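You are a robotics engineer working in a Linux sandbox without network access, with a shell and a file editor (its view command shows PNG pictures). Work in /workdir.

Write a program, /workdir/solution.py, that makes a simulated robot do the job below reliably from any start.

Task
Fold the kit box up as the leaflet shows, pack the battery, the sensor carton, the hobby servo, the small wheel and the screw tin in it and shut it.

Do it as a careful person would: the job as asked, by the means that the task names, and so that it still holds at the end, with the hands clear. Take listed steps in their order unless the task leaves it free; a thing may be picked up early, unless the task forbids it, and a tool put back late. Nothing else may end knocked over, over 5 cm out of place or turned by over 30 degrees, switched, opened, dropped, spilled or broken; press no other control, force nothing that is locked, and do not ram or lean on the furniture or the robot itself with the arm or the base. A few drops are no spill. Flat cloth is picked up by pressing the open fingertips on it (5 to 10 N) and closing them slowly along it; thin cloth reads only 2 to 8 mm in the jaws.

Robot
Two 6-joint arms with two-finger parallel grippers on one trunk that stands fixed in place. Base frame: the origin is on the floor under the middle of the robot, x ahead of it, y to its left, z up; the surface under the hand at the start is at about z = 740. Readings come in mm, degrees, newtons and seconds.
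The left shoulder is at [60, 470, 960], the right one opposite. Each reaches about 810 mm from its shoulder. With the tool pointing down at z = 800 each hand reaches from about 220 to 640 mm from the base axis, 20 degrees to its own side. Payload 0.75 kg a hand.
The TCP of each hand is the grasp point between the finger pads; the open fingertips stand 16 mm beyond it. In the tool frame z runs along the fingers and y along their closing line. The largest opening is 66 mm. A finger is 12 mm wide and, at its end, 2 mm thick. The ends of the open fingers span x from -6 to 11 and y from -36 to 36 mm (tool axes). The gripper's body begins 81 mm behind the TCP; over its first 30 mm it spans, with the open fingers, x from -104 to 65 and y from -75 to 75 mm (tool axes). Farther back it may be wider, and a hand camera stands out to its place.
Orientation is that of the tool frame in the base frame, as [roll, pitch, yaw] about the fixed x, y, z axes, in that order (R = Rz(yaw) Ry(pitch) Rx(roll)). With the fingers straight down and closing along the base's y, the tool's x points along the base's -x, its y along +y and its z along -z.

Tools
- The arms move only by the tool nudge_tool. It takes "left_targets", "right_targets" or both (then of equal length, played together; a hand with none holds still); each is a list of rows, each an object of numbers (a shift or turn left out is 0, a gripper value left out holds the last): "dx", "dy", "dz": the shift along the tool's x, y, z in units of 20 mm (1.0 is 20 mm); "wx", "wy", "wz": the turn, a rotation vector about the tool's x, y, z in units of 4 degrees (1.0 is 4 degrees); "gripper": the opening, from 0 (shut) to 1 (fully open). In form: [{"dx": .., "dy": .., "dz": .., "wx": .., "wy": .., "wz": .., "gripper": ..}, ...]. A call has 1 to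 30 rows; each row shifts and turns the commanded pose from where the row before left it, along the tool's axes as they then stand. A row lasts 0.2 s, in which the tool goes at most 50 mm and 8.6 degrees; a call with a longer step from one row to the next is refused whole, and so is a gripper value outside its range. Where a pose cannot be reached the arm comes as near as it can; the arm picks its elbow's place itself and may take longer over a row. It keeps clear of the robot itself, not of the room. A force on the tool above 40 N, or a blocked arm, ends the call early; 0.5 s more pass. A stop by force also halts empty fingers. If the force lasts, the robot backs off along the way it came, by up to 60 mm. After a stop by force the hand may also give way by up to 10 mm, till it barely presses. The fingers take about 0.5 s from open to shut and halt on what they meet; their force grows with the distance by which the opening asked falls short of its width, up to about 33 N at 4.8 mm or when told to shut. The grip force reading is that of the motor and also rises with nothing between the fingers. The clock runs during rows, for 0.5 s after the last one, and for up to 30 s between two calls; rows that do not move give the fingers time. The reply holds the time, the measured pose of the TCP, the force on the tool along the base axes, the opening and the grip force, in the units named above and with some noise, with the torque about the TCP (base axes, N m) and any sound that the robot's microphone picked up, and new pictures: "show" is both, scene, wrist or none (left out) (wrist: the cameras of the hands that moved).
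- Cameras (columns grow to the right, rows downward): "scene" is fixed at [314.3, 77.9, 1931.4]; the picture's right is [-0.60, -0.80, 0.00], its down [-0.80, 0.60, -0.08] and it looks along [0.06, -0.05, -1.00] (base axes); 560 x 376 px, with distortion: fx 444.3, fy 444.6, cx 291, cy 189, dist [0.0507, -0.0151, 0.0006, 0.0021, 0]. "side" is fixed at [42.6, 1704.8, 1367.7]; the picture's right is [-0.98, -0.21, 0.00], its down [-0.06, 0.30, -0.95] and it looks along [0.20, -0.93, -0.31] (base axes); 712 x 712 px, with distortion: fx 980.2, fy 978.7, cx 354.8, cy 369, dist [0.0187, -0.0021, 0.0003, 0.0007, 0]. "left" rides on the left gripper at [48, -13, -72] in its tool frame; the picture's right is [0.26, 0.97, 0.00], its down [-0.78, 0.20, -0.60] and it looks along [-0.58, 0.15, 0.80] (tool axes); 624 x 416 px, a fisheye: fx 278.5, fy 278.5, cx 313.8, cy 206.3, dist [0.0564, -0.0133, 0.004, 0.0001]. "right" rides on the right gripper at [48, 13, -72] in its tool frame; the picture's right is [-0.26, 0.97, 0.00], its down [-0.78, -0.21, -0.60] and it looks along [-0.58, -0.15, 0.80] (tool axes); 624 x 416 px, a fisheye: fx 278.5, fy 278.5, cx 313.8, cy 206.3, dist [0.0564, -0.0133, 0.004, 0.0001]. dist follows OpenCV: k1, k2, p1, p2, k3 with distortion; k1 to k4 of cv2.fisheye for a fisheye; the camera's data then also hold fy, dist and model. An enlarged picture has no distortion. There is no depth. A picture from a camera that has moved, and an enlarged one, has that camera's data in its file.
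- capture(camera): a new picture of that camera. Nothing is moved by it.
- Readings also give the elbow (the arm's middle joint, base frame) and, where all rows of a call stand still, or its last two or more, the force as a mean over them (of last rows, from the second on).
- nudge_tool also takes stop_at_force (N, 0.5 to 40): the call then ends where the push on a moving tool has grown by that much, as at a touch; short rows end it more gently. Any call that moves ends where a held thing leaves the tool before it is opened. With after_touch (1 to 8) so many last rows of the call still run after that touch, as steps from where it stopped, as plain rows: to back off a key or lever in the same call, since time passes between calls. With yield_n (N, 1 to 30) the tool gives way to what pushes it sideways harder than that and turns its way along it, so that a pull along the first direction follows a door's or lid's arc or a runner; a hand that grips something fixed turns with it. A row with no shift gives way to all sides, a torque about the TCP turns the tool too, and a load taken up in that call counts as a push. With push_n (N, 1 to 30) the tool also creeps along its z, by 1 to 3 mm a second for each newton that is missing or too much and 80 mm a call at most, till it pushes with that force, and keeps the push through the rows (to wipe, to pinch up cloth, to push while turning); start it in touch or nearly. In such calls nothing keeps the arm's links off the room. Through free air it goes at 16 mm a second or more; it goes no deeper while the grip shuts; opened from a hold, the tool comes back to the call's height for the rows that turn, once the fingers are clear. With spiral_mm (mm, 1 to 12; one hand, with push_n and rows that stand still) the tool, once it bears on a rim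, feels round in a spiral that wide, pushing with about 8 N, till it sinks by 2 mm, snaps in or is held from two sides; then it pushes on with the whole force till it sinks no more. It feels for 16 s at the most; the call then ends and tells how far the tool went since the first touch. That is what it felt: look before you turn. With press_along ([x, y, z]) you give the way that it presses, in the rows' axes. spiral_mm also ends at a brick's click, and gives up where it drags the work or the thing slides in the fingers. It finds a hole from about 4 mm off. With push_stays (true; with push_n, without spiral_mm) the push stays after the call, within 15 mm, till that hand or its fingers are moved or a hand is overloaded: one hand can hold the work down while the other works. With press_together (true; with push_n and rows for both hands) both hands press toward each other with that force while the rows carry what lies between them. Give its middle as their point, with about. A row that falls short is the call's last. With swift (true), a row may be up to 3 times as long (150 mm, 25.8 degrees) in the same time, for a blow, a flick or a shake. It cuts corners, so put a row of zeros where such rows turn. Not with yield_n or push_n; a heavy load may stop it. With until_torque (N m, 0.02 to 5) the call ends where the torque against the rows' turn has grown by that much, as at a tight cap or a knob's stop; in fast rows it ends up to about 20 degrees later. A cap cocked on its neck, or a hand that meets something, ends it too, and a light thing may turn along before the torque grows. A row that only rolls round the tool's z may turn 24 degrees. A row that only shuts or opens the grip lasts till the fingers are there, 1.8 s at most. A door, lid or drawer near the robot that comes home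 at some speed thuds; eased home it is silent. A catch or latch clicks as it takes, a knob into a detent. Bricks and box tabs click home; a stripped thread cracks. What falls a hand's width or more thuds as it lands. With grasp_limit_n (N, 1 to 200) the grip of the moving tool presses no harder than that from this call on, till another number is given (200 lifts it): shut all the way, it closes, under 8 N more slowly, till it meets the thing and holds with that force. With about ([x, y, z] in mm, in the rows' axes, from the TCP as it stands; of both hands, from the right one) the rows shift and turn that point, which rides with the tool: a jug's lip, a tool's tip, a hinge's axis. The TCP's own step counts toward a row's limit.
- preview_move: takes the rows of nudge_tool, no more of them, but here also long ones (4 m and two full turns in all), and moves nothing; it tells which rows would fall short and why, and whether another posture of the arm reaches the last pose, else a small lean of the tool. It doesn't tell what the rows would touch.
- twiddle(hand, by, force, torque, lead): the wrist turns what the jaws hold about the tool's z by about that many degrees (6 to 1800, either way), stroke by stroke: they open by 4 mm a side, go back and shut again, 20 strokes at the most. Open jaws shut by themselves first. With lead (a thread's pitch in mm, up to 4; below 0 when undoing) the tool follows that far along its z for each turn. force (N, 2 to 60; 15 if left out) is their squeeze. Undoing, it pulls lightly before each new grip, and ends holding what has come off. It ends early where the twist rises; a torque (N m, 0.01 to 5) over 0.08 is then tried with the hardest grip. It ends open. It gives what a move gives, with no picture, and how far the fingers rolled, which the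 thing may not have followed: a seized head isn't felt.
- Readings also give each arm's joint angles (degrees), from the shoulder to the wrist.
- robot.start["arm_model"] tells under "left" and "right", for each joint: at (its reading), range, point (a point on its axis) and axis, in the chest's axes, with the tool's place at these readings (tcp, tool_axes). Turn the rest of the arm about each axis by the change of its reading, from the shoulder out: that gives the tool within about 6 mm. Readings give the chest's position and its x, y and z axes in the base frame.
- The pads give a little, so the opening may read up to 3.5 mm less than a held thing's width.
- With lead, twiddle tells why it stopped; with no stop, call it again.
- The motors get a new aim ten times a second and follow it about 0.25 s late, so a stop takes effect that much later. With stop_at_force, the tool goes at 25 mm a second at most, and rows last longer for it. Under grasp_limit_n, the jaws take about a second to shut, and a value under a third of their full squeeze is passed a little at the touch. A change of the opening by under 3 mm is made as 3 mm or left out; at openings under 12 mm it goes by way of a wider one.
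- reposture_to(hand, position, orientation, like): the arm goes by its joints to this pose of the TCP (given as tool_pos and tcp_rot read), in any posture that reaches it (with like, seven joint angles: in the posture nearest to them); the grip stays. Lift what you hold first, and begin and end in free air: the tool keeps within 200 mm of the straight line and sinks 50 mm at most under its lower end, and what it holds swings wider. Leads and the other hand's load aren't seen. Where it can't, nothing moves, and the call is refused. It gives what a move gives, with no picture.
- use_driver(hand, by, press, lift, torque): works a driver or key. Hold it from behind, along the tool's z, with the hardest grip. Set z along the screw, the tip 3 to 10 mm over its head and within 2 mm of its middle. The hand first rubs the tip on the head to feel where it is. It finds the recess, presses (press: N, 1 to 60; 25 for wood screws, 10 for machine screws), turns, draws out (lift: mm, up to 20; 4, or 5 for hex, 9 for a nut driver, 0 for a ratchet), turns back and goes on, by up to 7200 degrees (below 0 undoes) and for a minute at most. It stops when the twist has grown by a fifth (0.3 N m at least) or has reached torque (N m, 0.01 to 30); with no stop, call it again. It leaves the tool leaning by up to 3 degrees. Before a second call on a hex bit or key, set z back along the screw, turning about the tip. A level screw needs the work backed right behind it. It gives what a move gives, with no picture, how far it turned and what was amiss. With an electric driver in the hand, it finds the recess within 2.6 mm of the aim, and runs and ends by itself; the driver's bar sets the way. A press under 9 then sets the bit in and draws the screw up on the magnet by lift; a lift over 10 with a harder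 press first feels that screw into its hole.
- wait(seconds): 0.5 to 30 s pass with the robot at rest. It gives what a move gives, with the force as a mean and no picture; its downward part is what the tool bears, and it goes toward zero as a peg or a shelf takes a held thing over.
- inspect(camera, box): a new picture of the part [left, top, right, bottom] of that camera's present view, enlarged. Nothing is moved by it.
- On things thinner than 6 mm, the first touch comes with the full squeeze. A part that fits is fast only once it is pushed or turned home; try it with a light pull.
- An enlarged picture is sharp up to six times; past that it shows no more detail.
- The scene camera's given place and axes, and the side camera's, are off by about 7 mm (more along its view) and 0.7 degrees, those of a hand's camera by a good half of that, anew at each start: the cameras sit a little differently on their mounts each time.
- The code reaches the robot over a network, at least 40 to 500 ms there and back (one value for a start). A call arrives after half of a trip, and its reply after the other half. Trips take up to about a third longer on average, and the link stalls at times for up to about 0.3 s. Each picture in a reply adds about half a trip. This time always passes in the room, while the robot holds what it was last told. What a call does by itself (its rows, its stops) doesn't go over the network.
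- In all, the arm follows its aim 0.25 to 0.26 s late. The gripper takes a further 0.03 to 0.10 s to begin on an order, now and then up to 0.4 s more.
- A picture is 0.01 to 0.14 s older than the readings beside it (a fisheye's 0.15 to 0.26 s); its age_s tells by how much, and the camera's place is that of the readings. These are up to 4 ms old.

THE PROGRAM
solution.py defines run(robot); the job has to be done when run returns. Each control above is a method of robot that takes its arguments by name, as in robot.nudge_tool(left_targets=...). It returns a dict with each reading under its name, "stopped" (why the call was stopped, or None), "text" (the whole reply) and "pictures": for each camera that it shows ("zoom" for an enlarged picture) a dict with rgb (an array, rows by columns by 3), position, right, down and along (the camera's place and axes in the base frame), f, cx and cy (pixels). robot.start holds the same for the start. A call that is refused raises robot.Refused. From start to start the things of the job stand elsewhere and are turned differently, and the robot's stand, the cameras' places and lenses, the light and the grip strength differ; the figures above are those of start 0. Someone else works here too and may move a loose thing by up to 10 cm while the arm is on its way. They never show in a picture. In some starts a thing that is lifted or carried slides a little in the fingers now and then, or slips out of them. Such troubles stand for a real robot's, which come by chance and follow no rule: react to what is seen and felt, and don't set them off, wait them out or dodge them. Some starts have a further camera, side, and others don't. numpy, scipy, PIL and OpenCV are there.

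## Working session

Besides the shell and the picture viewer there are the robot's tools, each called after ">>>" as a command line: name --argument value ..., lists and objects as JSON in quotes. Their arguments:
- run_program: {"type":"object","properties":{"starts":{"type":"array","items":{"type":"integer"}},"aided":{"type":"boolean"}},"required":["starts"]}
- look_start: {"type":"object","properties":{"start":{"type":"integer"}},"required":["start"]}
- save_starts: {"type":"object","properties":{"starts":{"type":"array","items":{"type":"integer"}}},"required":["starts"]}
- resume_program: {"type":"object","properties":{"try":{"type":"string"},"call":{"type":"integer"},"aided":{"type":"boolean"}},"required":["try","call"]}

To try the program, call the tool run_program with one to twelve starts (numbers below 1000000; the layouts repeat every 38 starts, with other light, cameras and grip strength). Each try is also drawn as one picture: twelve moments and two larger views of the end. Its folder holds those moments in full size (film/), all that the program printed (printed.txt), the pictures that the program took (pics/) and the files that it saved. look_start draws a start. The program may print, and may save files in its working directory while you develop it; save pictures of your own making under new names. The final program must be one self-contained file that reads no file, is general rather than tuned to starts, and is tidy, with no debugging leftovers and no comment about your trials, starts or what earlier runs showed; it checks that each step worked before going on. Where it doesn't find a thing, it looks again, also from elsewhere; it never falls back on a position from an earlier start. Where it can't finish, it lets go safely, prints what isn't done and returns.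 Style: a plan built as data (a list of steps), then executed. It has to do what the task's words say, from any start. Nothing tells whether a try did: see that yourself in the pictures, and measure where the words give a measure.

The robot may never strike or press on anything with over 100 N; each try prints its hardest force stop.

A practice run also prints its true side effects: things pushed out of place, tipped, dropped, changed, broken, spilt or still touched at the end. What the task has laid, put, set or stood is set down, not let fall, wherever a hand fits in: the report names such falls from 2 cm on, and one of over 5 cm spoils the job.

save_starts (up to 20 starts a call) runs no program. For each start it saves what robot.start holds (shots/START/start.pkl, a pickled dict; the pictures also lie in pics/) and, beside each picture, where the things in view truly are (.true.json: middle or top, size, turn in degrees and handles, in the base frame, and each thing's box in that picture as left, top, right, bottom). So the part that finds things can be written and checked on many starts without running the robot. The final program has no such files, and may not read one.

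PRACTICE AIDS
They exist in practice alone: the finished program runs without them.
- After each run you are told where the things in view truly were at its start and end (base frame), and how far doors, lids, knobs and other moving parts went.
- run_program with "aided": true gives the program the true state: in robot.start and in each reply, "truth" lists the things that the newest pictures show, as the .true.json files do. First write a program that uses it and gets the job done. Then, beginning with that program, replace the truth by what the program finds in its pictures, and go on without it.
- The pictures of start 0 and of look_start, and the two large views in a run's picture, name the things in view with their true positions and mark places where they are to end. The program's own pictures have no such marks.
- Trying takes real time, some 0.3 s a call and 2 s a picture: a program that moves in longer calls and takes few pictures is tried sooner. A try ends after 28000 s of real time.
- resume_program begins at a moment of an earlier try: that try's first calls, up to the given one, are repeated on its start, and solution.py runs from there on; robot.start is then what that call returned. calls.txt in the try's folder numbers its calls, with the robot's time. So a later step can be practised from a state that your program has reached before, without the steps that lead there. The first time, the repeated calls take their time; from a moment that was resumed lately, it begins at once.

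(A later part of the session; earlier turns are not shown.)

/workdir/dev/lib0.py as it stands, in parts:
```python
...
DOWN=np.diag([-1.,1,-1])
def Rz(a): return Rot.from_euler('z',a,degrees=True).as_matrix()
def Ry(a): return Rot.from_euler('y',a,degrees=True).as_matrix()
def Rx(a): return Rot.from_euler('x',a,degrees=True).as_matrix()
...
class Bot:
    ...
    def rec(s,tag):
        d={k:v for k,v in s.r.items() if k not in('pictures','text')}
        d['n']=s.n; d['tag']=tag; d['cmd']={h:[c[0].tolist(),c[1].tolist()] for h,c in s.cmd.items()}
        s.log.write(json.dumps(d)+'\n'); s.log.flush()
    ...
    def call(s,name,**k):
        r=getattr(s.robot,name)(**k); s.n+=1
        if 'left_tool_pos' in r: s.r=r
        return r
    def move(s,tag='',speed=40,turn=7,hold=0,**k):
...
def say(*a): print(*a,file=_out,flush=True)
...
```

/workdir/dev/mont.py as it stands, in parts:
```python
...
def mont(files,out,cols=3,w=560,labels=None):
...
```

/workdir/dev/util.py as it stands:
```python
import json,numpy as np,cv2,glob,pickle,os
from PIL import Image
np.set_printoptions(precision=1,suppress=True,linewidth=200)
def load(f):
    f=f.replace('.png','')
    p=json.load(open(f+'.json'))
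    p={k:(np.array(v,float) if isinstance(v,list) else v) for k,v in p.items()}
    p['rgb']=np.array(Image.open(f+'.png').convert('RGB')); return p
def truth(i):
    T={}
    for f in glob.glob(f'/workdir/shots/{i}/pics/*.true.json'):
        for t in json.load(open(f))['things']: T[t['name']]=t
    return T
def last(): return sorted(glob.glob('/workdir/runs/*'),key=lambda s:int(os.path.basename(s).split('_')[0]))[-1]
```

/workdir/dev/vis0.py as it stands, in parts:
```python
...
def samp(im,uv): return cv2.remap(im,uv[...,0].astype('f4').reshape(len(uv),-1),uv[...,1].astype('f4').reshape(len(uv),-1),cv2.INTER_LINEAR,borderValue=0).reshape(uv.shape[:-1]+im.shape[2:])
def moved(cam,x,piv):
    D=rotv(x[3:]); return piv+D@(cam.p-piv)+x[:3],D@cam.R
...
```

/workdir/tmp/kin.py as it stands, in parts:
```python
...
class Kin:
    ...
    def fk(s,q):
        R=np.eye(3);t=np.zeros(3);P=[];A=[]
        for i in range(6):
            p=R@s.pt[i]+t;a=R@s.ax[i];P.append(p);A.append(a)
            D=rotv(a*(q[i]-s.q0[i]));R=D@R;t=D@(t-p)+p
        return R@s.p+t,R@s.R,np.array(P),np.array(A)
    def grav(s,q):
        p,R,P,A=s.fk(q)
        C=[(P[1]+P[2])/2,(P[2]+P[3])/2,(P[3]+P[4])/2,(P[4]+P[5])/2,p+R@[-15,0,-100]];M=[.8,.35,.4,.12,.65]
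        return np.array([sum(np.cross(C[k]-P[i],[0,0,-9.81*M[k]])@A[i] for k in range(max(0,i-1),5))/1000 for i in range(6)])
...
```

View /workdir/tmp/a.png

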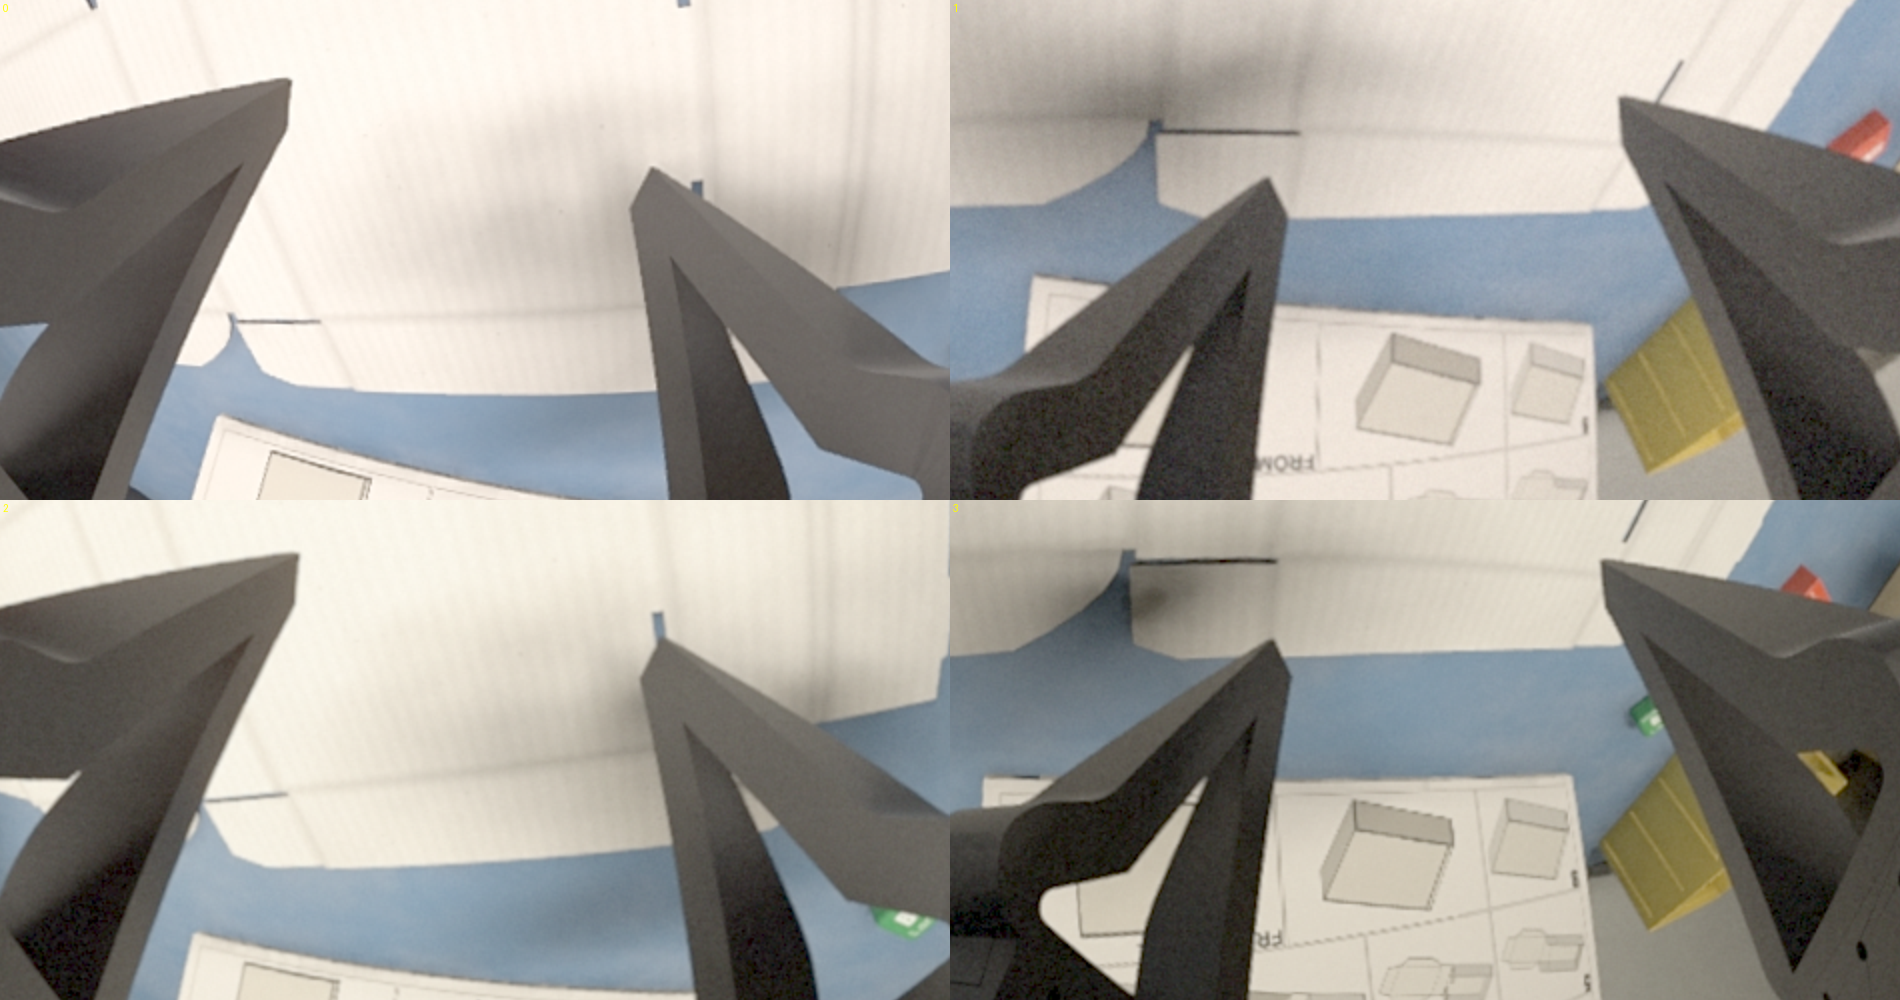

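```bash
cd /workdir; cat > tmp/fing.py <<'EOF'
import sys; sys.path.insert(0,'dev')
from util import *; from vis0 import *; from mont import mont
np.set_printoptions(precision=2)
def toolcam(pic,d,h):
    c=Cam(pic); p=np.array(d[h+'_tool_pos']); R=Rot.from_euler('xyz',d[h+'_tcp_rot'],degrees=True).as_matrix()
    c.p=R.T@(c.p-p); c.R=R.T@c.R; c.w=d[h+'_gripper_width']; c.lum=cv2.GaussianBlur(np.sqrt(c.rgb.astype('f4').max(2)),(0,0),.7); return c
groups=[]
for st in range(38):
    S=pickle.load(open(f'shots/{st}/start.pkl','rb'))
    for h in('left','right'): groups.append([toolcam(S['pictures'][h],S,h)])
for st in (0,8):
    run=f'runs/005_start{st}'; L=[json.loads(l) for l in open(run+'/log.jsonl')]
    for k,h in enumerate(('left','right')):
        fs=sorted(glob.glob(run+f'/pics/*_{h}.png'))[2:]
        ls=[d for d in L if d['tag'] in('cal','g')]; ls=ls[:22] if h=='left' else ls[22:]
        groups[2*st+k]+=[toolcam(load(f),d,h) for f,d in list(zip(fs,ls))[:9] if d[h+'_gripper_width']>15]
def model(m,w):
    xa,xb,z,e,s1,s1y,s2,s3,e2=m; P=[];T=[];I=[]
    for sg in(1,-1):
        A=np.array([xa,sg*(w/2+e),z]);B=np.array([xb,sg*(w/2+e),z]);A2=np.array([xa,sg*(w/2+e2),z])
        for a,b,ts in((A,B,np.linspace(.2,.8,5)),(B,B+np.array([-s1,sg*s1y,-1])*40,np.linspace(.08,1,10)),(A2,A2+np.array([s2,sg*s3,-1])*30,np.linspace(.1,1,10))):
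            for t in ts: P.append(a+t*(b-a)); T.append((b-a)/np.linalg.norm(b-a)); I.append([0,sg*(w/2+3),0])
    return np.array(P),np.array(T),np.array(I)
def pr(c,x,P):
    p,R=moved(c,x,np.array([0,0,16.])); return c.pix((P-p)@R)
def meas(c,x,m,rad):
    P,T,I=model(m,c.w); u=pr(c,x,P); t=pr(c,x,P+T)-u; n=np.c_[t[:,1],-t[:,0]]; n/=np.linalg.norm(n,axis=1)[:,None]
    n*=np.sign(((u-pr(c,x,I))*n).sum(1))[:,None]
    s=np.arange(-rad-3,rad+3.1,.5); r=samp(c.lum,u[:,None]+s[None,:,None]*n[:,None])
    i=np.arange(6,len(s)-6); g=r[:,i+2]-r[:,i-2]; g=np.where(r[:,i-5]<9,g,0); j=g.argmax(1); k=np.arange(len(u)); good=g[k,j]>1.5
    r=r*r; ii=i[j]; G=np.stack([r[k,ii+d+1]-r[k,ii+d-1] for d in range(-4,5)],1).clip(0); off=s[ii]+.5*(G@np.arange(-4,5))/(G.sum(1)+1e-6)
    return good,(u+off[:,None]*n),n
m=np.array([7,-5,16,0,.55,0,.15,.25,2.]); X=np.zeros((len(groups),6))
def rs(g,x,m,M): return np.concatenate([((pr(c,x,model(m,c.w)[0])-t)*n).sum(1)[good] for c,(good,t,n) in zip(g,M)])
from scipy.sparse import lil_matrix
for rad in(25,25,15,10,6,4,3):
    MM=[[meas(c,X[i],m,rad) for c in g] for i,g in enumerate(groups)]
    sc=max(.4,rad/6)
    def f(v):
        return np.concatenate([np.r_[rs(g,v[9+6*i:15+6*i],v[:9],MM[i])/sc,v[9+6*i:12+6*i]/4,v[12+6*i:15+6*i]/.4] for i,g in enumerate(groups)])
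    n=[sum(M[0].sum() for M in Ms)+6 for Ms in MM]; Sp=lil_matrix((sum(n),9+6*len(groups))); Sp[:,:9]=1; a=0
    for i,k in enumerate(n): Sp[a:a+k,9+6*i:15+6*i]=1; a+=k
    o=least_squares(f,np.r_[m,X.ravel()],jac_sparsity=Sp,loss='soft_l1',max_nfev=12,x_scale='jac'); m=o.x[:9]; X=o.x[9:].reshape(-1,6)
    print(rad,m,np.median(np.abs(o.fun))*sc,X.mean(0),X.std(0))
print(X[[0,1,16,17]])
ims=[]
for i in (0,1,5,16,17,30,41,60):
    c=groups[i][0]; im=cv2.resize(c.rgb,None,fx=2,fy=2)
    for a in pr(c,X[i],model(m,c.w)[0]): cv2.circle(im,(int(2*a[0]+1),int(2*a[1]+1)),2,(255,0,0),-1)
    ims.append(Image.fromarray(im[180:620,200:1050]))
mont(ims,'tmp/a.png',3,620)
EOF
time python3 tmp/fing.py
```

```text
25 [ 8.49  0.12 16.    0.12  0.45  0.13  0.18  0.41  1.99] 0.6258680898505112 [-0.31  0.27 -0.06 -0.03  0.    0.04] [3.58 2.21 4.06 0.12 0.07 0.24]
25 [ 8.15 -1.74 17.11  0.21  0.34  0.09  0.2   0.42  2.49] 0.27517534699622326 [ 0.01  0.34 -0.11  0.    0.   -0.01] [3.7  2.43 4.38 0.08 0.03 0.15]
15 [ 8.19 -1.53 16.89  0.12  0.36  0.1   0.2   0.43  2.58] 0.19056501689712219 [-0.01  0.34 -0.11 -0.01  0.   -0.01] [3.71 2.44 4.49 0.11 0.06 0.2 ]
10 [ 8.21 -1.53 16.84  0.11  0.36  0.1   0.2   0.42  2.53] 0.16575047403371368 [-0.01  0.34 -0.12 -0.02  0.   -0.02] [3.72 2.44 4.52 0.14 0.08 0.22]
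6 [ 8.2  -1.54 16.88  0.13  0.35  0.1   0.2   0.42  2.57] 0.14865014972861978 [-0.    0.34 -0.12 -0.04  0.   -0.03] [3.73 2.44 4.53 0.17 0.13 0.24]
4 [ 8.2  -1.55 16.89  0.14  0.35  0.09  0.21  0.42  2.57] 0.13853266232951533 [ 0.    0.34 -0.13 -0.06  0.   -0.04] [3.73 2.44 4.54 0.21 0.18 0.25]
3 [ 8.2  -1.54 16.88  0.12  0.35  0.09  0.21  0.42  2.55] 0.13377227021061208 [-0.    0.34 -0.11 -0.07 -0.   -0.05] [3.74 2.44 4.54 0.23 0.21 0.26]
[[ 2.23  1.41  2.78  0.22  0.47 -0.36]
 [ 7.01 -2.67  1.85 -0.47  0.11 -0.55]
 [-1.21  0.99  0.13 -0.05  0.05  1.  ]
 [ 3.53 -1.34 -9.17  0.32 -0.31  0.17]]
real	0m36.060s
user	0m35.769s
sys	0m0.380s
```

View /workdir/tmp/a.png

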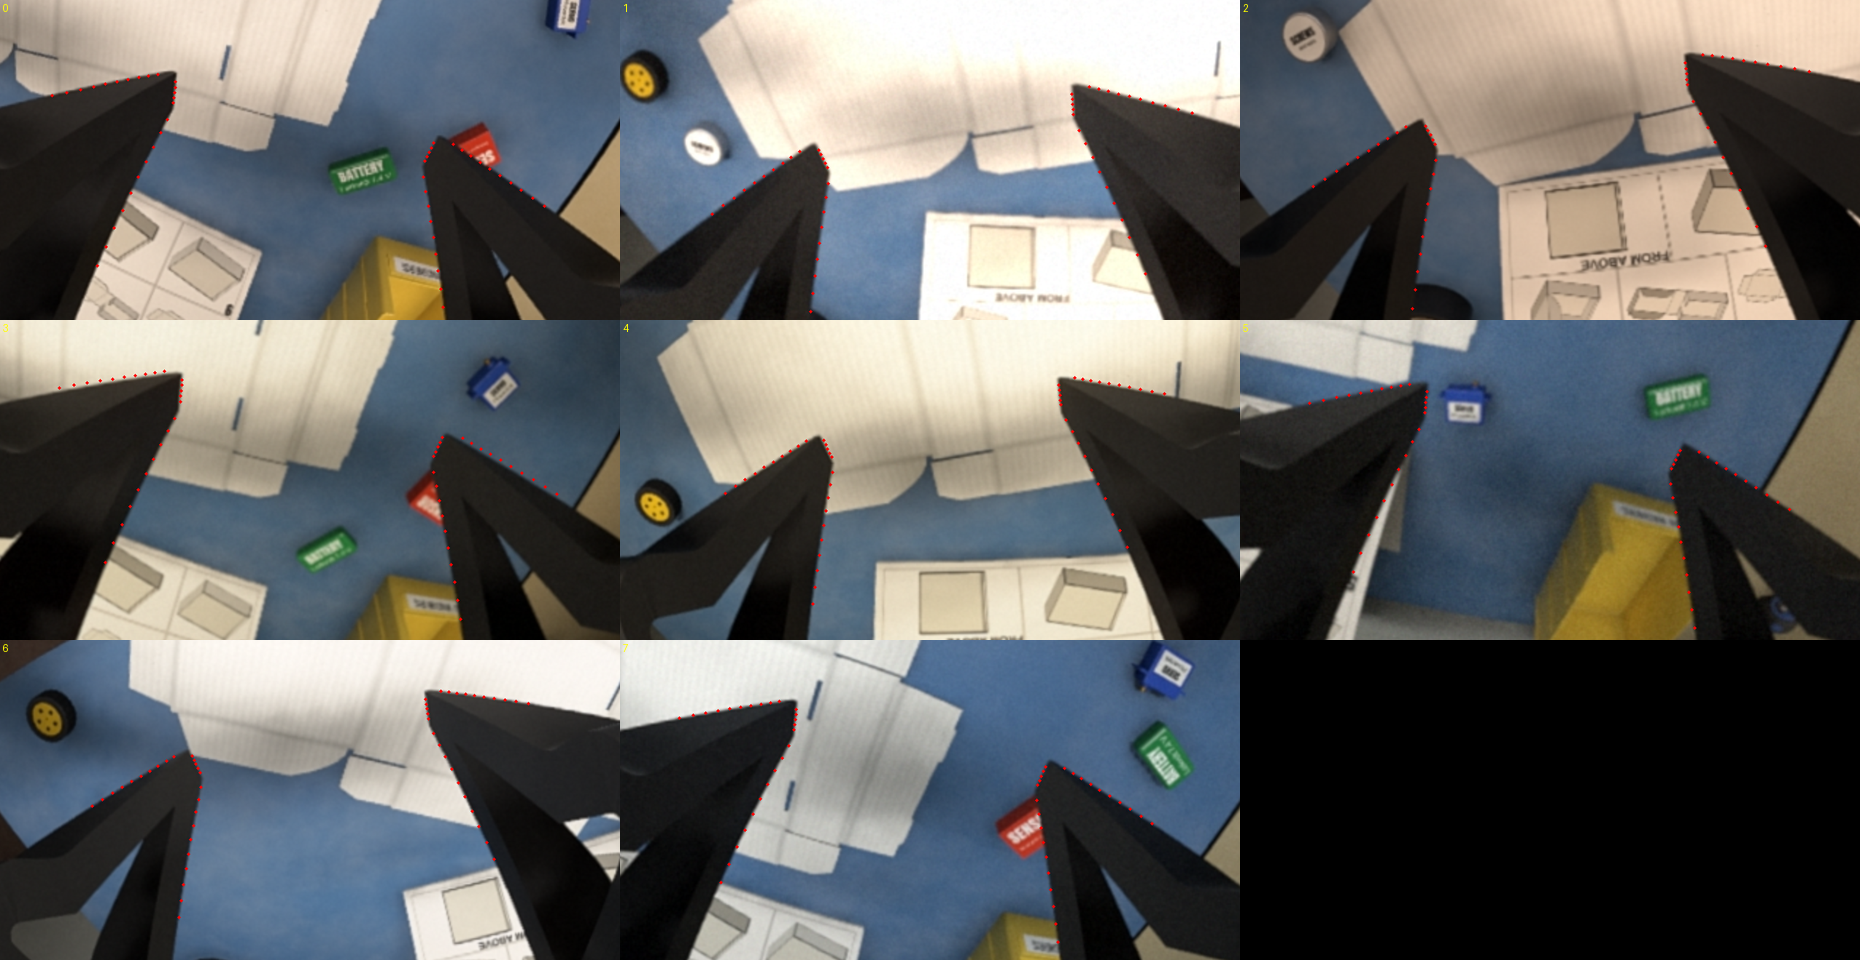

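```bash
cd /workdir
cat > dev/e3.py <<'EOF'
def run(robot):
    b=Bot(robot); rng=np.random.default_rng(2)
    for h,sg in(('left',1),('right',-1)):
        p=np.array([320,sg*330,950.])
        r=b.call('reposture_to',hand=h,position=list(p),orientation=[180,0,180]); b.cmd[h]=(p,DOWN); b.rec('rep'); say(r['text'])
    for k in range(9):
        C={h:(np.array([rng.uniform(260,520),sg*rng.uniform(140,300),rng.uniform(830,870)]),Rx(sg*rng.uniform(-5,12))@Ry(rng.uniform(-10,10))@Rz(rng.uniform(-60,60))@DOWN) for h,sg in(('left',1),('right',-1))}
        b.move('big',**C,hold=2)
        for j in range(5):
            T={h:(C[h][0]+rng.normal(0,12,3),Rot.from_rotvec(rng.normal(0,3,3),degrees=True).as_matrix()@C[h][1]) for h in C}
            b.move('small',**T,hold=2)
    b.move('x',left=(np.array([400,100,790.]),DOWN),right=(np.array([400,-200,790.]),DOWN),left_grip=0,right_grip=0,hold=4)
    for z in (775,765,760,755,750,745,740,730,720,730,740,750,760,770,790):
        b.move('press',left=(np.array([400,100,z*1.]),DOWN),right=(np.array([400,-200,z*1.]),DOWN),hold=2)
    r=b.move('stop',left=(np.array([400,100,730.]),DOWN),stop_at_force=6); say(r['text'])
    r=b.call('wait',seconds=1); b.rec('w'); say(r['text'])
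    r=b.call('preview_move',left_targets=[{'dz':-2}]); say(r['text'])
    r=b.move('up',left=(np.array([400,100,780.]),DOWN),hold=2); say(r['text'])
EOF
cat dev/lib0.py dev/e3.py > solution.py
```

```text
(no output)
```

>>> run_program --starts '[0,8]'

```text
start 0: the program ran to its end; ended at 114 s after 76 calls; force stops 2, the hardest at 49 N; side effects: none; picture: runs/006_start0/film.png
truly, at the start (base frame, mm): kit box middle [410.0, 48.0, 741.0], turned 179.0 degrees; battery middle [540.0, 304.0, 749.0], turned 128.0 degrees; kit box inside top [410.0, 46.0, 743.0], turned 179.0 degrees; sensor carton middle [483.0, 406.0, 750.0], turned -41.0 degrees; hobby servo middle [301.0, 436.0, 750.0], turned 20.0 degrees; small wheel middle [341.0, -412.0, 750.0], turned 125.0 degrees; screw tin middle [435.0, -381.0, 750.0], turned 57.0 degrees; kit box right back ear middle [289.0, -72.0, 741.0], turned to 0.0 degrees (shut 90.0, open 0.0); kit box back wall middle [407.0, -76.0, 741.0], turned to -0.0 degrees (shut 90.0, open 0.0); kit box right lid wing middle [296.0, -194.0, 741.0], turned to 0.0 degrees (shut 90.0, open 0.0); kit box lid middle [404.0, -194.0, 741.0], turned to 0.0 degrees (shut 90.0, open 0.0); kit box right side middle [292.0, 51.0, 741.0], turned to 0.0 degrees (shut 90.0, open 0.0); kit box wall top middle [414.0, 201.0, 741.0], turned to -0.0 degrees (shut 90.0, open 0.0); kit box front wall middle [413.0, 171.0, 741.0], turned to -0.0 degrees (shut 90.0, open 0.0); kit box inner wall middle [415.0, 230.0, 741.0], turned to -0.0 degrees (shut 90.0, open 0.0); kit box right front ear middle [295.0, 173.0, 741.0], turned to -0.0 degrees (shut 90.0, open 0.0)
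truly, at the end (base frame, mm): kit box middle [413.0, 48.0, 741.0], turned 179.0 degrees; battery middle [540.0, 304.0, 749.0], turned 128.0 degrees; kit box inside top [413.0, 46.0, 743.0], turned 179.0 degrees; sensor carton middle [483.0, 406.0, 750.0], turned -41.0 degrees; hobby servo middle [301.0, 436.0, 750.0], turned 20.0 degrees; small wheel middle [341.0, -412.0, 750.0], turned 125.0 degrees; screw tin middle [435.0, -381.0, 750.0], turned 57.0 degrees; kit box lid middle [408.0, -193.0, 741.0], turned to -0.0 degrees (shut 90.0, open 0.0); kit box front wall middle [416.0, 171.0, 742.0], turned to 0.1 degrees (shut 90.0, open 0.0); kit box wall top middle [417.0, 201.0, 742.0], turned to -0.0 degrees (shut 90.0, open 0.0); kit box lid flap middle [405.0, -307.0, 742.0], turned to 0.2 degrees (shut 90.0, open 0.0); kit box right lid wing middle [300.0, -194.0, 742.0], turned to 0.2 degrees (shut 90.0, open 0.0); kit box right side middle [295.0, 51.0, 742.0], turned to 0.0 degrees (shut 90.0, open 0.0); kit box right front ear middle [298.0, 173.0, 742.0], turned to 0.0 degrees (shut 90.0, open 0.0); kit box left lid wing middle [516.0, -199.0, 742.0], turned to 0.2 degrees (shut 90.0, open 0.0); kit box inner wall middle [417.0, 230.0, 742.0], turned to -0.0 degrees (shut 90.0, open 0.0)
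truly, parts that move: kit box right back ear turns from 90 (shut) to 0 (open) degrees: 0 at the start, 0 to 0 on the way, 0 at the end; kit box back wall turns from 90 (shut) to 0 (open) degrees: -0 at the start, -0 to -0 on the way, -0 at the end; kit box right lid wing turns from 90 (shut) to 0 (open) degrees: 0 at the start, 0 to 0.2 on the way, 0.2 at the end; kit box lid turns from 90 (shut) to 0 (open) degrees: 0 at the start, 0 to 0 on the way, -0 at the end; kit box right side turns from 90 (shut) to 0 (open) degrees: 0 at the start, 0 to 0 on the way, 0 at the end; kit box wall top turns from 90 (shut) to 0 (open) degrees: -0 at the start, -0 to -0 on the way, -0 at the end; kit box front wall turns from 90 (shut) to 0 (open) degrees: -0 at the start, -0 to 0.1 on the way, 0.1 at the end; kit box inner wall turns from 90 (shut) to 0 (open) degrees: -0 at the start, -0 to -0 on the way, -0 at the end

start 8: the program ran to its end; ended at 120 s after 76 calls; force stops 2, the hardest at 42 N; side effects: none; picture: runs/006_start8/film.png
truly, at the start (base frame, mm): kit box middle [391.0, 44.0, 741.0], turned 177.0 degrees; battery middle [597.0, 263.0, 749.0], turned 139.0 degrees; kit box inside top [391.0, 43.0, 743.0], turned 177.0 degrees; sensor carton middle [495.0, 368.0, 750.0], turned -112.0 degrees; hobby servo middle [348.0, 368.0, 750.0], turned 155.0 degrees; small wheel middle [443.0, -421.0, 750.0], turned -113.0 degrees; screw tin middle [580.0, -333.0, 750.0], turned -153.0 degrees; kit box back wall middle [384.0, -79.0, 741.0], turned to -0.0 degrees (shut 90.0, open 0.0); kit box right back ear middle [267.0, -72.0, 741.0], turned to 0.0 degrees (shut 90.0, open 0.0); kit box lid middle [378.0, -197.0, 741.0], turned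 to 0.0 degrees (shut 90.0, open 0.0); kit box right lid wing middle [270.0, -195.0, 741.0], turned to 0.0 degrees (shut 90.0, open 0.0); kit box right side middle [273.0, 50.0, 741.0], turned to 0.0 degrees (shut 90.0, open 0.0); kit box left back ear middle [502.0, -84.0, 741.0], turned to 0.0 degrees (shut 90.0, open 0.0); kit box right front ear middle [279.0, 173.0, 741.0], turned to -0.0 degrees (shut 90.0, open 0.0); kit box front wall middle [397.0, 167.0, 741.0], turned to -0.0 degrees (shut 90.0, open 0.0); kit box wall top middle [399.0, 197.0, 741.0], turned to -0.0 degrees (shut 90.0, open 0.0)
truly, at the end (base frame, mm): kit box middle [393.0, 44.0, 742.0], turned 177.0 degrees; battery middle [597.0, 263.0, 749.0], turned 139.0 degrees; kit box inside top [393.0, 42.0, 743.0], turned 177.0 degrees; sensor carton middle [495.0, 368.0, 750.0], turned -112.0 degrees; hobby servo middle [348.0, 368.0, 750.0], turned 155.0 degrees; small wheel middle [443.0, -421.0, 750.0], turned -113.0 degrees; screw tin middle [580.0, -333.0, 750.0], turned -153.0 degrees; kit box lid middle [380.0, -197.0, 741.0], turned to 0.0 degrees (shut 90.0, open 0.0); kit box front wall middle [400.0, 167.0, 742.0], turned to 0.0 degrees (shut 90.0, open 0.0); kit box wall top middle [402.0, 197.0, 742.0], turned to 0.0 degrees (shut 90.0, open 0.0); kit box left lid wing middle [488.0, -207.0, 742.0], turned to 0.2 degrees (shut 90.0, open 0.0); kit box inner wall middle [403.0, 226.0, 742.0], turned to 0.0 degrees (shut 90.0, open 0.0); kit box lid flap middle [374.0, -310.0, 742.0], turned to 0.1 degrees (shut 90.0, open 0.0); kit box left front ear middle [518.0, 160.0, 742.0], turned to 0.0 degrees (shut 90.0, open 0.0); kit box left side middle [511.0, 37.0, 742.0], turned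 to 0.0 degrees (shut 90.0, open 0.0); kit box back wall middle [387.0, -79.0, 741.0], turned to -0.0 degrees (shut 90.0, open 0.0)
truly, parts that move: kit box back wall turns from 90 (shut) to 0 (open) degrees: -0 at the start, -0 to -0 on the way, -0 at the end; kit box right back ear turns from 90 (shut) to 0 (open) degrees: 0 at the start, 0 to 0 on the way, 0 at the end; kit box lid turns from 90 (shut) to 0 (open) degrees: 0 at the start, 0 to 0 on the way, 0 at the end; kit box right lid wing turns from 90 (shut) to 0 (open) degrees: 0 at the start, 0 to 0.1 on the way, 0.1 at the end; kit box right side turns from 90 (shut) to 0 (open) degrees: 0 at the start, 0 to 0 on the way, 0 at the end; kit box left back ear turns from 90 (shut) to 0 (open) degrees: 0 at the start, 0 to 0 on the way, 0 at the end; kit box right front ear turns from 90 (shut) to 0 (open) degrees: -0 at the start, -0 to -0 on the way, 0 at the end; kit box front wall turns from 90 (shut) to 0 (open) degrees: -0 at the start, -0 to -0 on the way, 0 at the end
```

```bash
cd /workdir; d=runs/006_start0; grep -E "press|stop| up " $d/out.txt | grep -v right | cut -c1-170; tail -62 $d/out.txt | grep -vE "^(right|chest|left_(el|gr|j|ft|tcp))" | cut -c1-250 | tail -24
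cat > tmp/fric.py <<'EOF'
import sys; sys.path.insert(0,'dev')
from util import *; from vis0 import *
exec(open('tmp/kin.py').read().split('for st in')[0].split('precision=2)')[1])
np.set_printoptions(precision=2)
def jac(K,q):
    p,R,P,A=K.fk(q); return np.r_[np.cross(A,p-P).T,A.T]
def ik(K,p,R,q):
    q=q.copy()
    for _ in range(8):
        p0,R0,P,A=K.fk(q); q+=np.degrees(np.linalg.solve(jac(K,q),np.r_[p-p0,Rot.from_matrix(R@R0.T).as_rotvec()]))
    return q
for st in (0,8):
  S=pickle.load(open(f'shots/{st}/start.pkl','rb')); L=[json.loads(l) for l in open(f'runs/006_start{st}/log.jsonl')]
  for h in('left','right'):
    K=Kin(S['arm_model'][h]); Q=[];C=[];T=[];G=[]
    for d in L:
        if d['tag'] not in('big','small'): continue
        q=np.array(d[h+'_joint angles'])[J]; q=ik(K,np.array(d[h+'_tool_pos']),Rot.from_euler('xyz',d[h+'_tcp_rot'],degrees=True).as_matrix(),q)
        Q.append(q);C.append(ik(K,np.array(d['cmd'][h][0]),np.array(d['cmd'][h][1]),q)); G.append(K.grav(q))
        Jm=jac(K,q); T.append(Jm.T@np.r_[np.array(d[h+'_mean force'])/1000,d[h+'_ft_torque']])
    Q,C,T,G=map(np.array,(Q,C,T,G)); E=(C-Q)[1:]; D=np.diff(Q,axis=0); T=T[1:];G=G[1:]
    print(st,h)
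    for j in range(6):
        m=np.abs(D[:,j])>.5; s=np.sign(D[m,j]); A=np.c_[np.ones(m.sum()),s,G[m,j],s*np.abs(G[m,j])] if j in(1,2) else np.c_[np.ones(m.sum()),s,G[m,j]]
        c=np.linalg.lstsq(A,E[m,j],rcond=None)[0]; k=np.polyfit(E[:,j],T[:,j],1)
        print('  j',j,'up %.2f dn %.2f'%(E[m,j][s>0].mean(),E[m,j][s<0].mean()),'fit',c,'rms %.2f'%(A@c-E[m,j]).std(),'G',G[:,j].mean().round(2),'Nm/deg',k, 'corr %.2f'%np.corrcoef(E[:,j],T[:,j])[0,1])
EOF
python3 tmp/fric.py
```

```text
58 press left t 91.4 p [398.  103.4 768.9] err [-2.   3.4 -6.1] rot [1.  0.5 0.4] F [-0.7, 0.9, 1.3] w 0.0  real 0.7
59 press left t 92.6 p [398.3 103.2 760.1] err [-1.7  3.2 -4.9] rot [1.  0.5 0.3] F [-0.5, 1.1, 3.9] w 0.0  real 0.8
60 press left t 93.8 p [398.6 103.  760. ] err [-1.4  3.   0. ] rot [0.9 0.4 0.3] F [-4.6, 4.6, 10.7] w 0.0  real 1.4
61 press left t 95.0 p [398.8 102.9 759.8] err [-1.2  2.9  4.8] rot [0.9 0.3 0.3] F [-7.8, 8.1, 20.5] w 0.0  real 1.1
62 press left t 96.2 p [398.9 102.7 759.8] err [-1.1  2.7  9.8] rot [0.8 0.3 0.3] F [-11.1, 11.6, 28.3] w 0.0  real 1.2
63 press left t 97.5 p [400.  101.4 760. ] err [ 0.   1.4 15. ] rot [ 0.6 -0.2  0.4] F [0.1, -1.1, 0.5] w 0.3 stopped in row 3 (left hand): the force on the tool passed i
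64 press left t 98.7 p [400.5 101.2 760. ] err [ 0.5  1.2 20. ] rot [ 0.4 -0.1  0.4] F [-1.4, 1.5, 6.8] w 0.3  real 1.1
65 press left t 99.9 p [400.9 100.6 759.7] err [ 0.9  0.6 29.7] rot [ 0.2 -0.3  0.4] F [-6.6, 8.5, 21.7] w 1.1  real 1.4
67 press left t 102.0 p [399.8 103.  760. ] err [-0.2  3.  30. ] rot [0.7 0.3 0.5] F [1.8, -2.6, -2.7] w 0.0  real 0.8
68 press left t 103.2 p [400.  103.1 769.1] err [ 0.   3.1 29.1] rot [0.7 0.3 0.5] F [1.2, -2.3, -1.1] w 0.0  real 0.7
69 press left t 104.4 p [399.6 103.6 779.6] err [-0.4  3.6 29.6] rot [0.8 0.3 0.5] F [0.6, -2.4, -2.8] w 0.0  real 0.7
70 press left t 105.7 p [398.8 104.7 788.2] err [-1.2  4.7 28.2] rot [1.  0.5 0.5] F [0.5, -0.7, -1.6] w 0.0  real 0.8
71 press left t 106.8 p [398.2 105.3 797.2] err [-1.8  5.3 27.2] rot [1.1 0.6 0.6] F [-0.1, -0.8, -1.4] w 0.0  real 0.5
72 press left t 108.0 p [398.6 105.1 817.3] err [-1.4  5.1 27.3] rot [1.1 0.6 0.5] F [0.5, -0.1, -2.4] w 0.0  real 0.5
73 stop left t 111.0 p [403.5  98.5 776.4] err [ 3.5 -1.5 46.4] rot [-0.5 -0.8  0.4] F [-0.6, -0.7, 1.3] w 0.0  real 1.4
stops so far: 2, the hardest at 49 N
stops so far: 2, the hardest at 49 N
76 up left t 114.2 p [398.1 105.5 807.3] err [-1.9  5.5 27.3] rot [1.1 0.6 0.5] F [0.0, 0.5, -2.0] w 0.0  real 0.7
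stops so far: 2, the hardest at 49 N
left joints allow a turn about the tool's z of: [220.0, -120.0]
stops so far: 2, the hardest at 49 N
clock: 112.6
left_tool_pos: [403.4, 99.0, 775.4]
left_force: [-0.1, -0.4, 1.3]
left_mean force: [0.43, -0.59, 1.21]
stops so far: 2, the hardest at 49 N
every row is in reach
76 up left t 114.2 p [398.1 105.5 807.3] err [-1.9  5.5 27.3] rot [1.1 0.6 0.5] F [0.0, 0.5, -2.0] w 0.0  real 0.7
clock: 114.2
left_tool_pos: [398.1, 105.5, 807.3]
left_force: [0.0, 0.5, -2.0]
left_mean force: [0.39, 0.45, -1.88]
left joints allow a turn about the tool's z of: [220.0, -120.0]
stops so far: 2, the hardest at 49 N
0 left
  j 0 up -0.00 dn -0.12 fit [-0.06  0.06  0.  ] rms 0.14 G 0.0 Nm/deg [-0.12 -0.02] corr -0.16
  j 1 up -0.32 dn -1.63 fit [-0.26  0.22 -0.12  0.07] rms 0.26 G 6.4 Nm/deg [0.04 0.16] corr 0.16
  j 2 up 0.10 dn -0.87 fit [-0.    0.58 -0.13 -0.03] rms 0.24 G 3.01 Nm/deg [-1.51 -0.53] corr -0.90
  j 3 up 0.25 dn 0.04 fit [ 0.19  0.08 -0.93] rms 0.19 G 0.05 Nm/deg [-0.07  0.01] corr -0.30
  j 4 up 0.20 dn -0.28 fit [-0.02  0.2  -1.65] rms 0.21 G 0.01 Nm/deg [1.05 0.06] corr 0.61
  j 5 up -0.06 dn -0.26 fit [-0.17  0.1  -3.32] rms 0.23 G -0.0 Nm/deg [0.01 0.01] corr 0.14
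0 right
  j 0 up 0.07 dn -0.17 fit [-0.05  0.12  0.  ] rms 0.09 G 0.0 Nm/deg [-0.15  0.  ] corr -0.21
  j 1 up -0.36 dn -1.74 fit [ 0.09  0.04 -0.18  0.11] rms 0.12 G 6.48 Nm/deg [-0.07  0.07] corr -0.23
  j 2 up 0.09 dn -0.66 fit [-0.28  0.21  0.    0.06] rms 0.17 G 2.98 Nm/deg [-1.64 -0.52] corr -0.89
  j 3 up 0.18 dn -0.20 fit [ 0.11  0.17 -1.15] rms 0.12 G 0.1 Nm/deg [-0.08  0.02] corr -0.41
  j 4 up 0.11 dn -0.26 fit [-0.08  0.19  0.1 ] rms 0.20 G -0.04 Nm/deg [ 1.15 -0.01] corr 0.63
  j 5 up 0.23 dn -0.19 fit [-0.05  0.2  -6.7 ] rms 0.18 G -0.01 Nm/deg [0. 0.] corr 0.01
8 left
  j 0 up -0.01 dn -0.11 fit [-0.06  0.05  0.  ] rms 0.13 G 0.0 Nm/deg [-0.11 -0.  ] corr -0.18
  j 1 up -0.31 dn -1.62 fit [-0.07  0.17 -0.14  0.08] rms 0.23 G 6.39 Nm/deg [-0.03  0.07] corr -0.12
  j 2 up -0.01 dn -0.80 fit [-0.86 -0.7   0.16  0.36] rms 0.15 G 3.01 Nm/deg [-1.62 -0.67] corr -0.91
  j 3 up 0.27 dn 0.03 fit [ 0.18  0.11 -0.63] rms 0.18 G 0.05 Nm/deg [-0.07  0.01] corr -0.26
  j 4 up 0.23 dn -0.23 fit [ 0.01  0.2  -0.91] rms 0.20 G 0.01 Nm/deg [ 1.12 -0.04] corr 0.67
  j 5 up 0.04 dn -0.23 fit [-0.1   0.13 -1.41] rms 0.16 G -0.0 Nm/deg [-0. -0.] corr -0.04
8 right
  j 0 up 0.05 dn -0.19 fit [-0.07  0.12  0.  ] rms 0.11 G 0.0 Nm/deg [-0.17 -0.01] corr -0.22
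  j 1 up -0.30 dn -1.75 fit [ 0.08  0.16 -0.18  0.1 ] rms 0.09 G 6.48 Nm/deg [0.03 0.2 ] corr 0.09
  j 2 up 0.11 dn -0.81 fit [-0.44  0.52  0.03 -0.02] rms 0.17 G 2.98 Nm/deg [-1.69 -0.61] corr -0.89
  j 3 up 0.19 dn -0.12 fit [ 0.12  0.14 -0.88] rms 0.16 G 0.1 Nm/deg [-0.02  0.01] corr -0.10
  j 4 up 0.19 dn -0.23 fit [-0.02  0.21  0.01] rms 0.18 G -0.04 Nm/deg [ 0.96 -0.07] corr 0.46
  j 5 up 0.14 dn -0.28 fit [-0.11  0.21 -3.59] rms 0.20 G -0.01 Nm/deg [0.01 0.  ] corr 0.11
```

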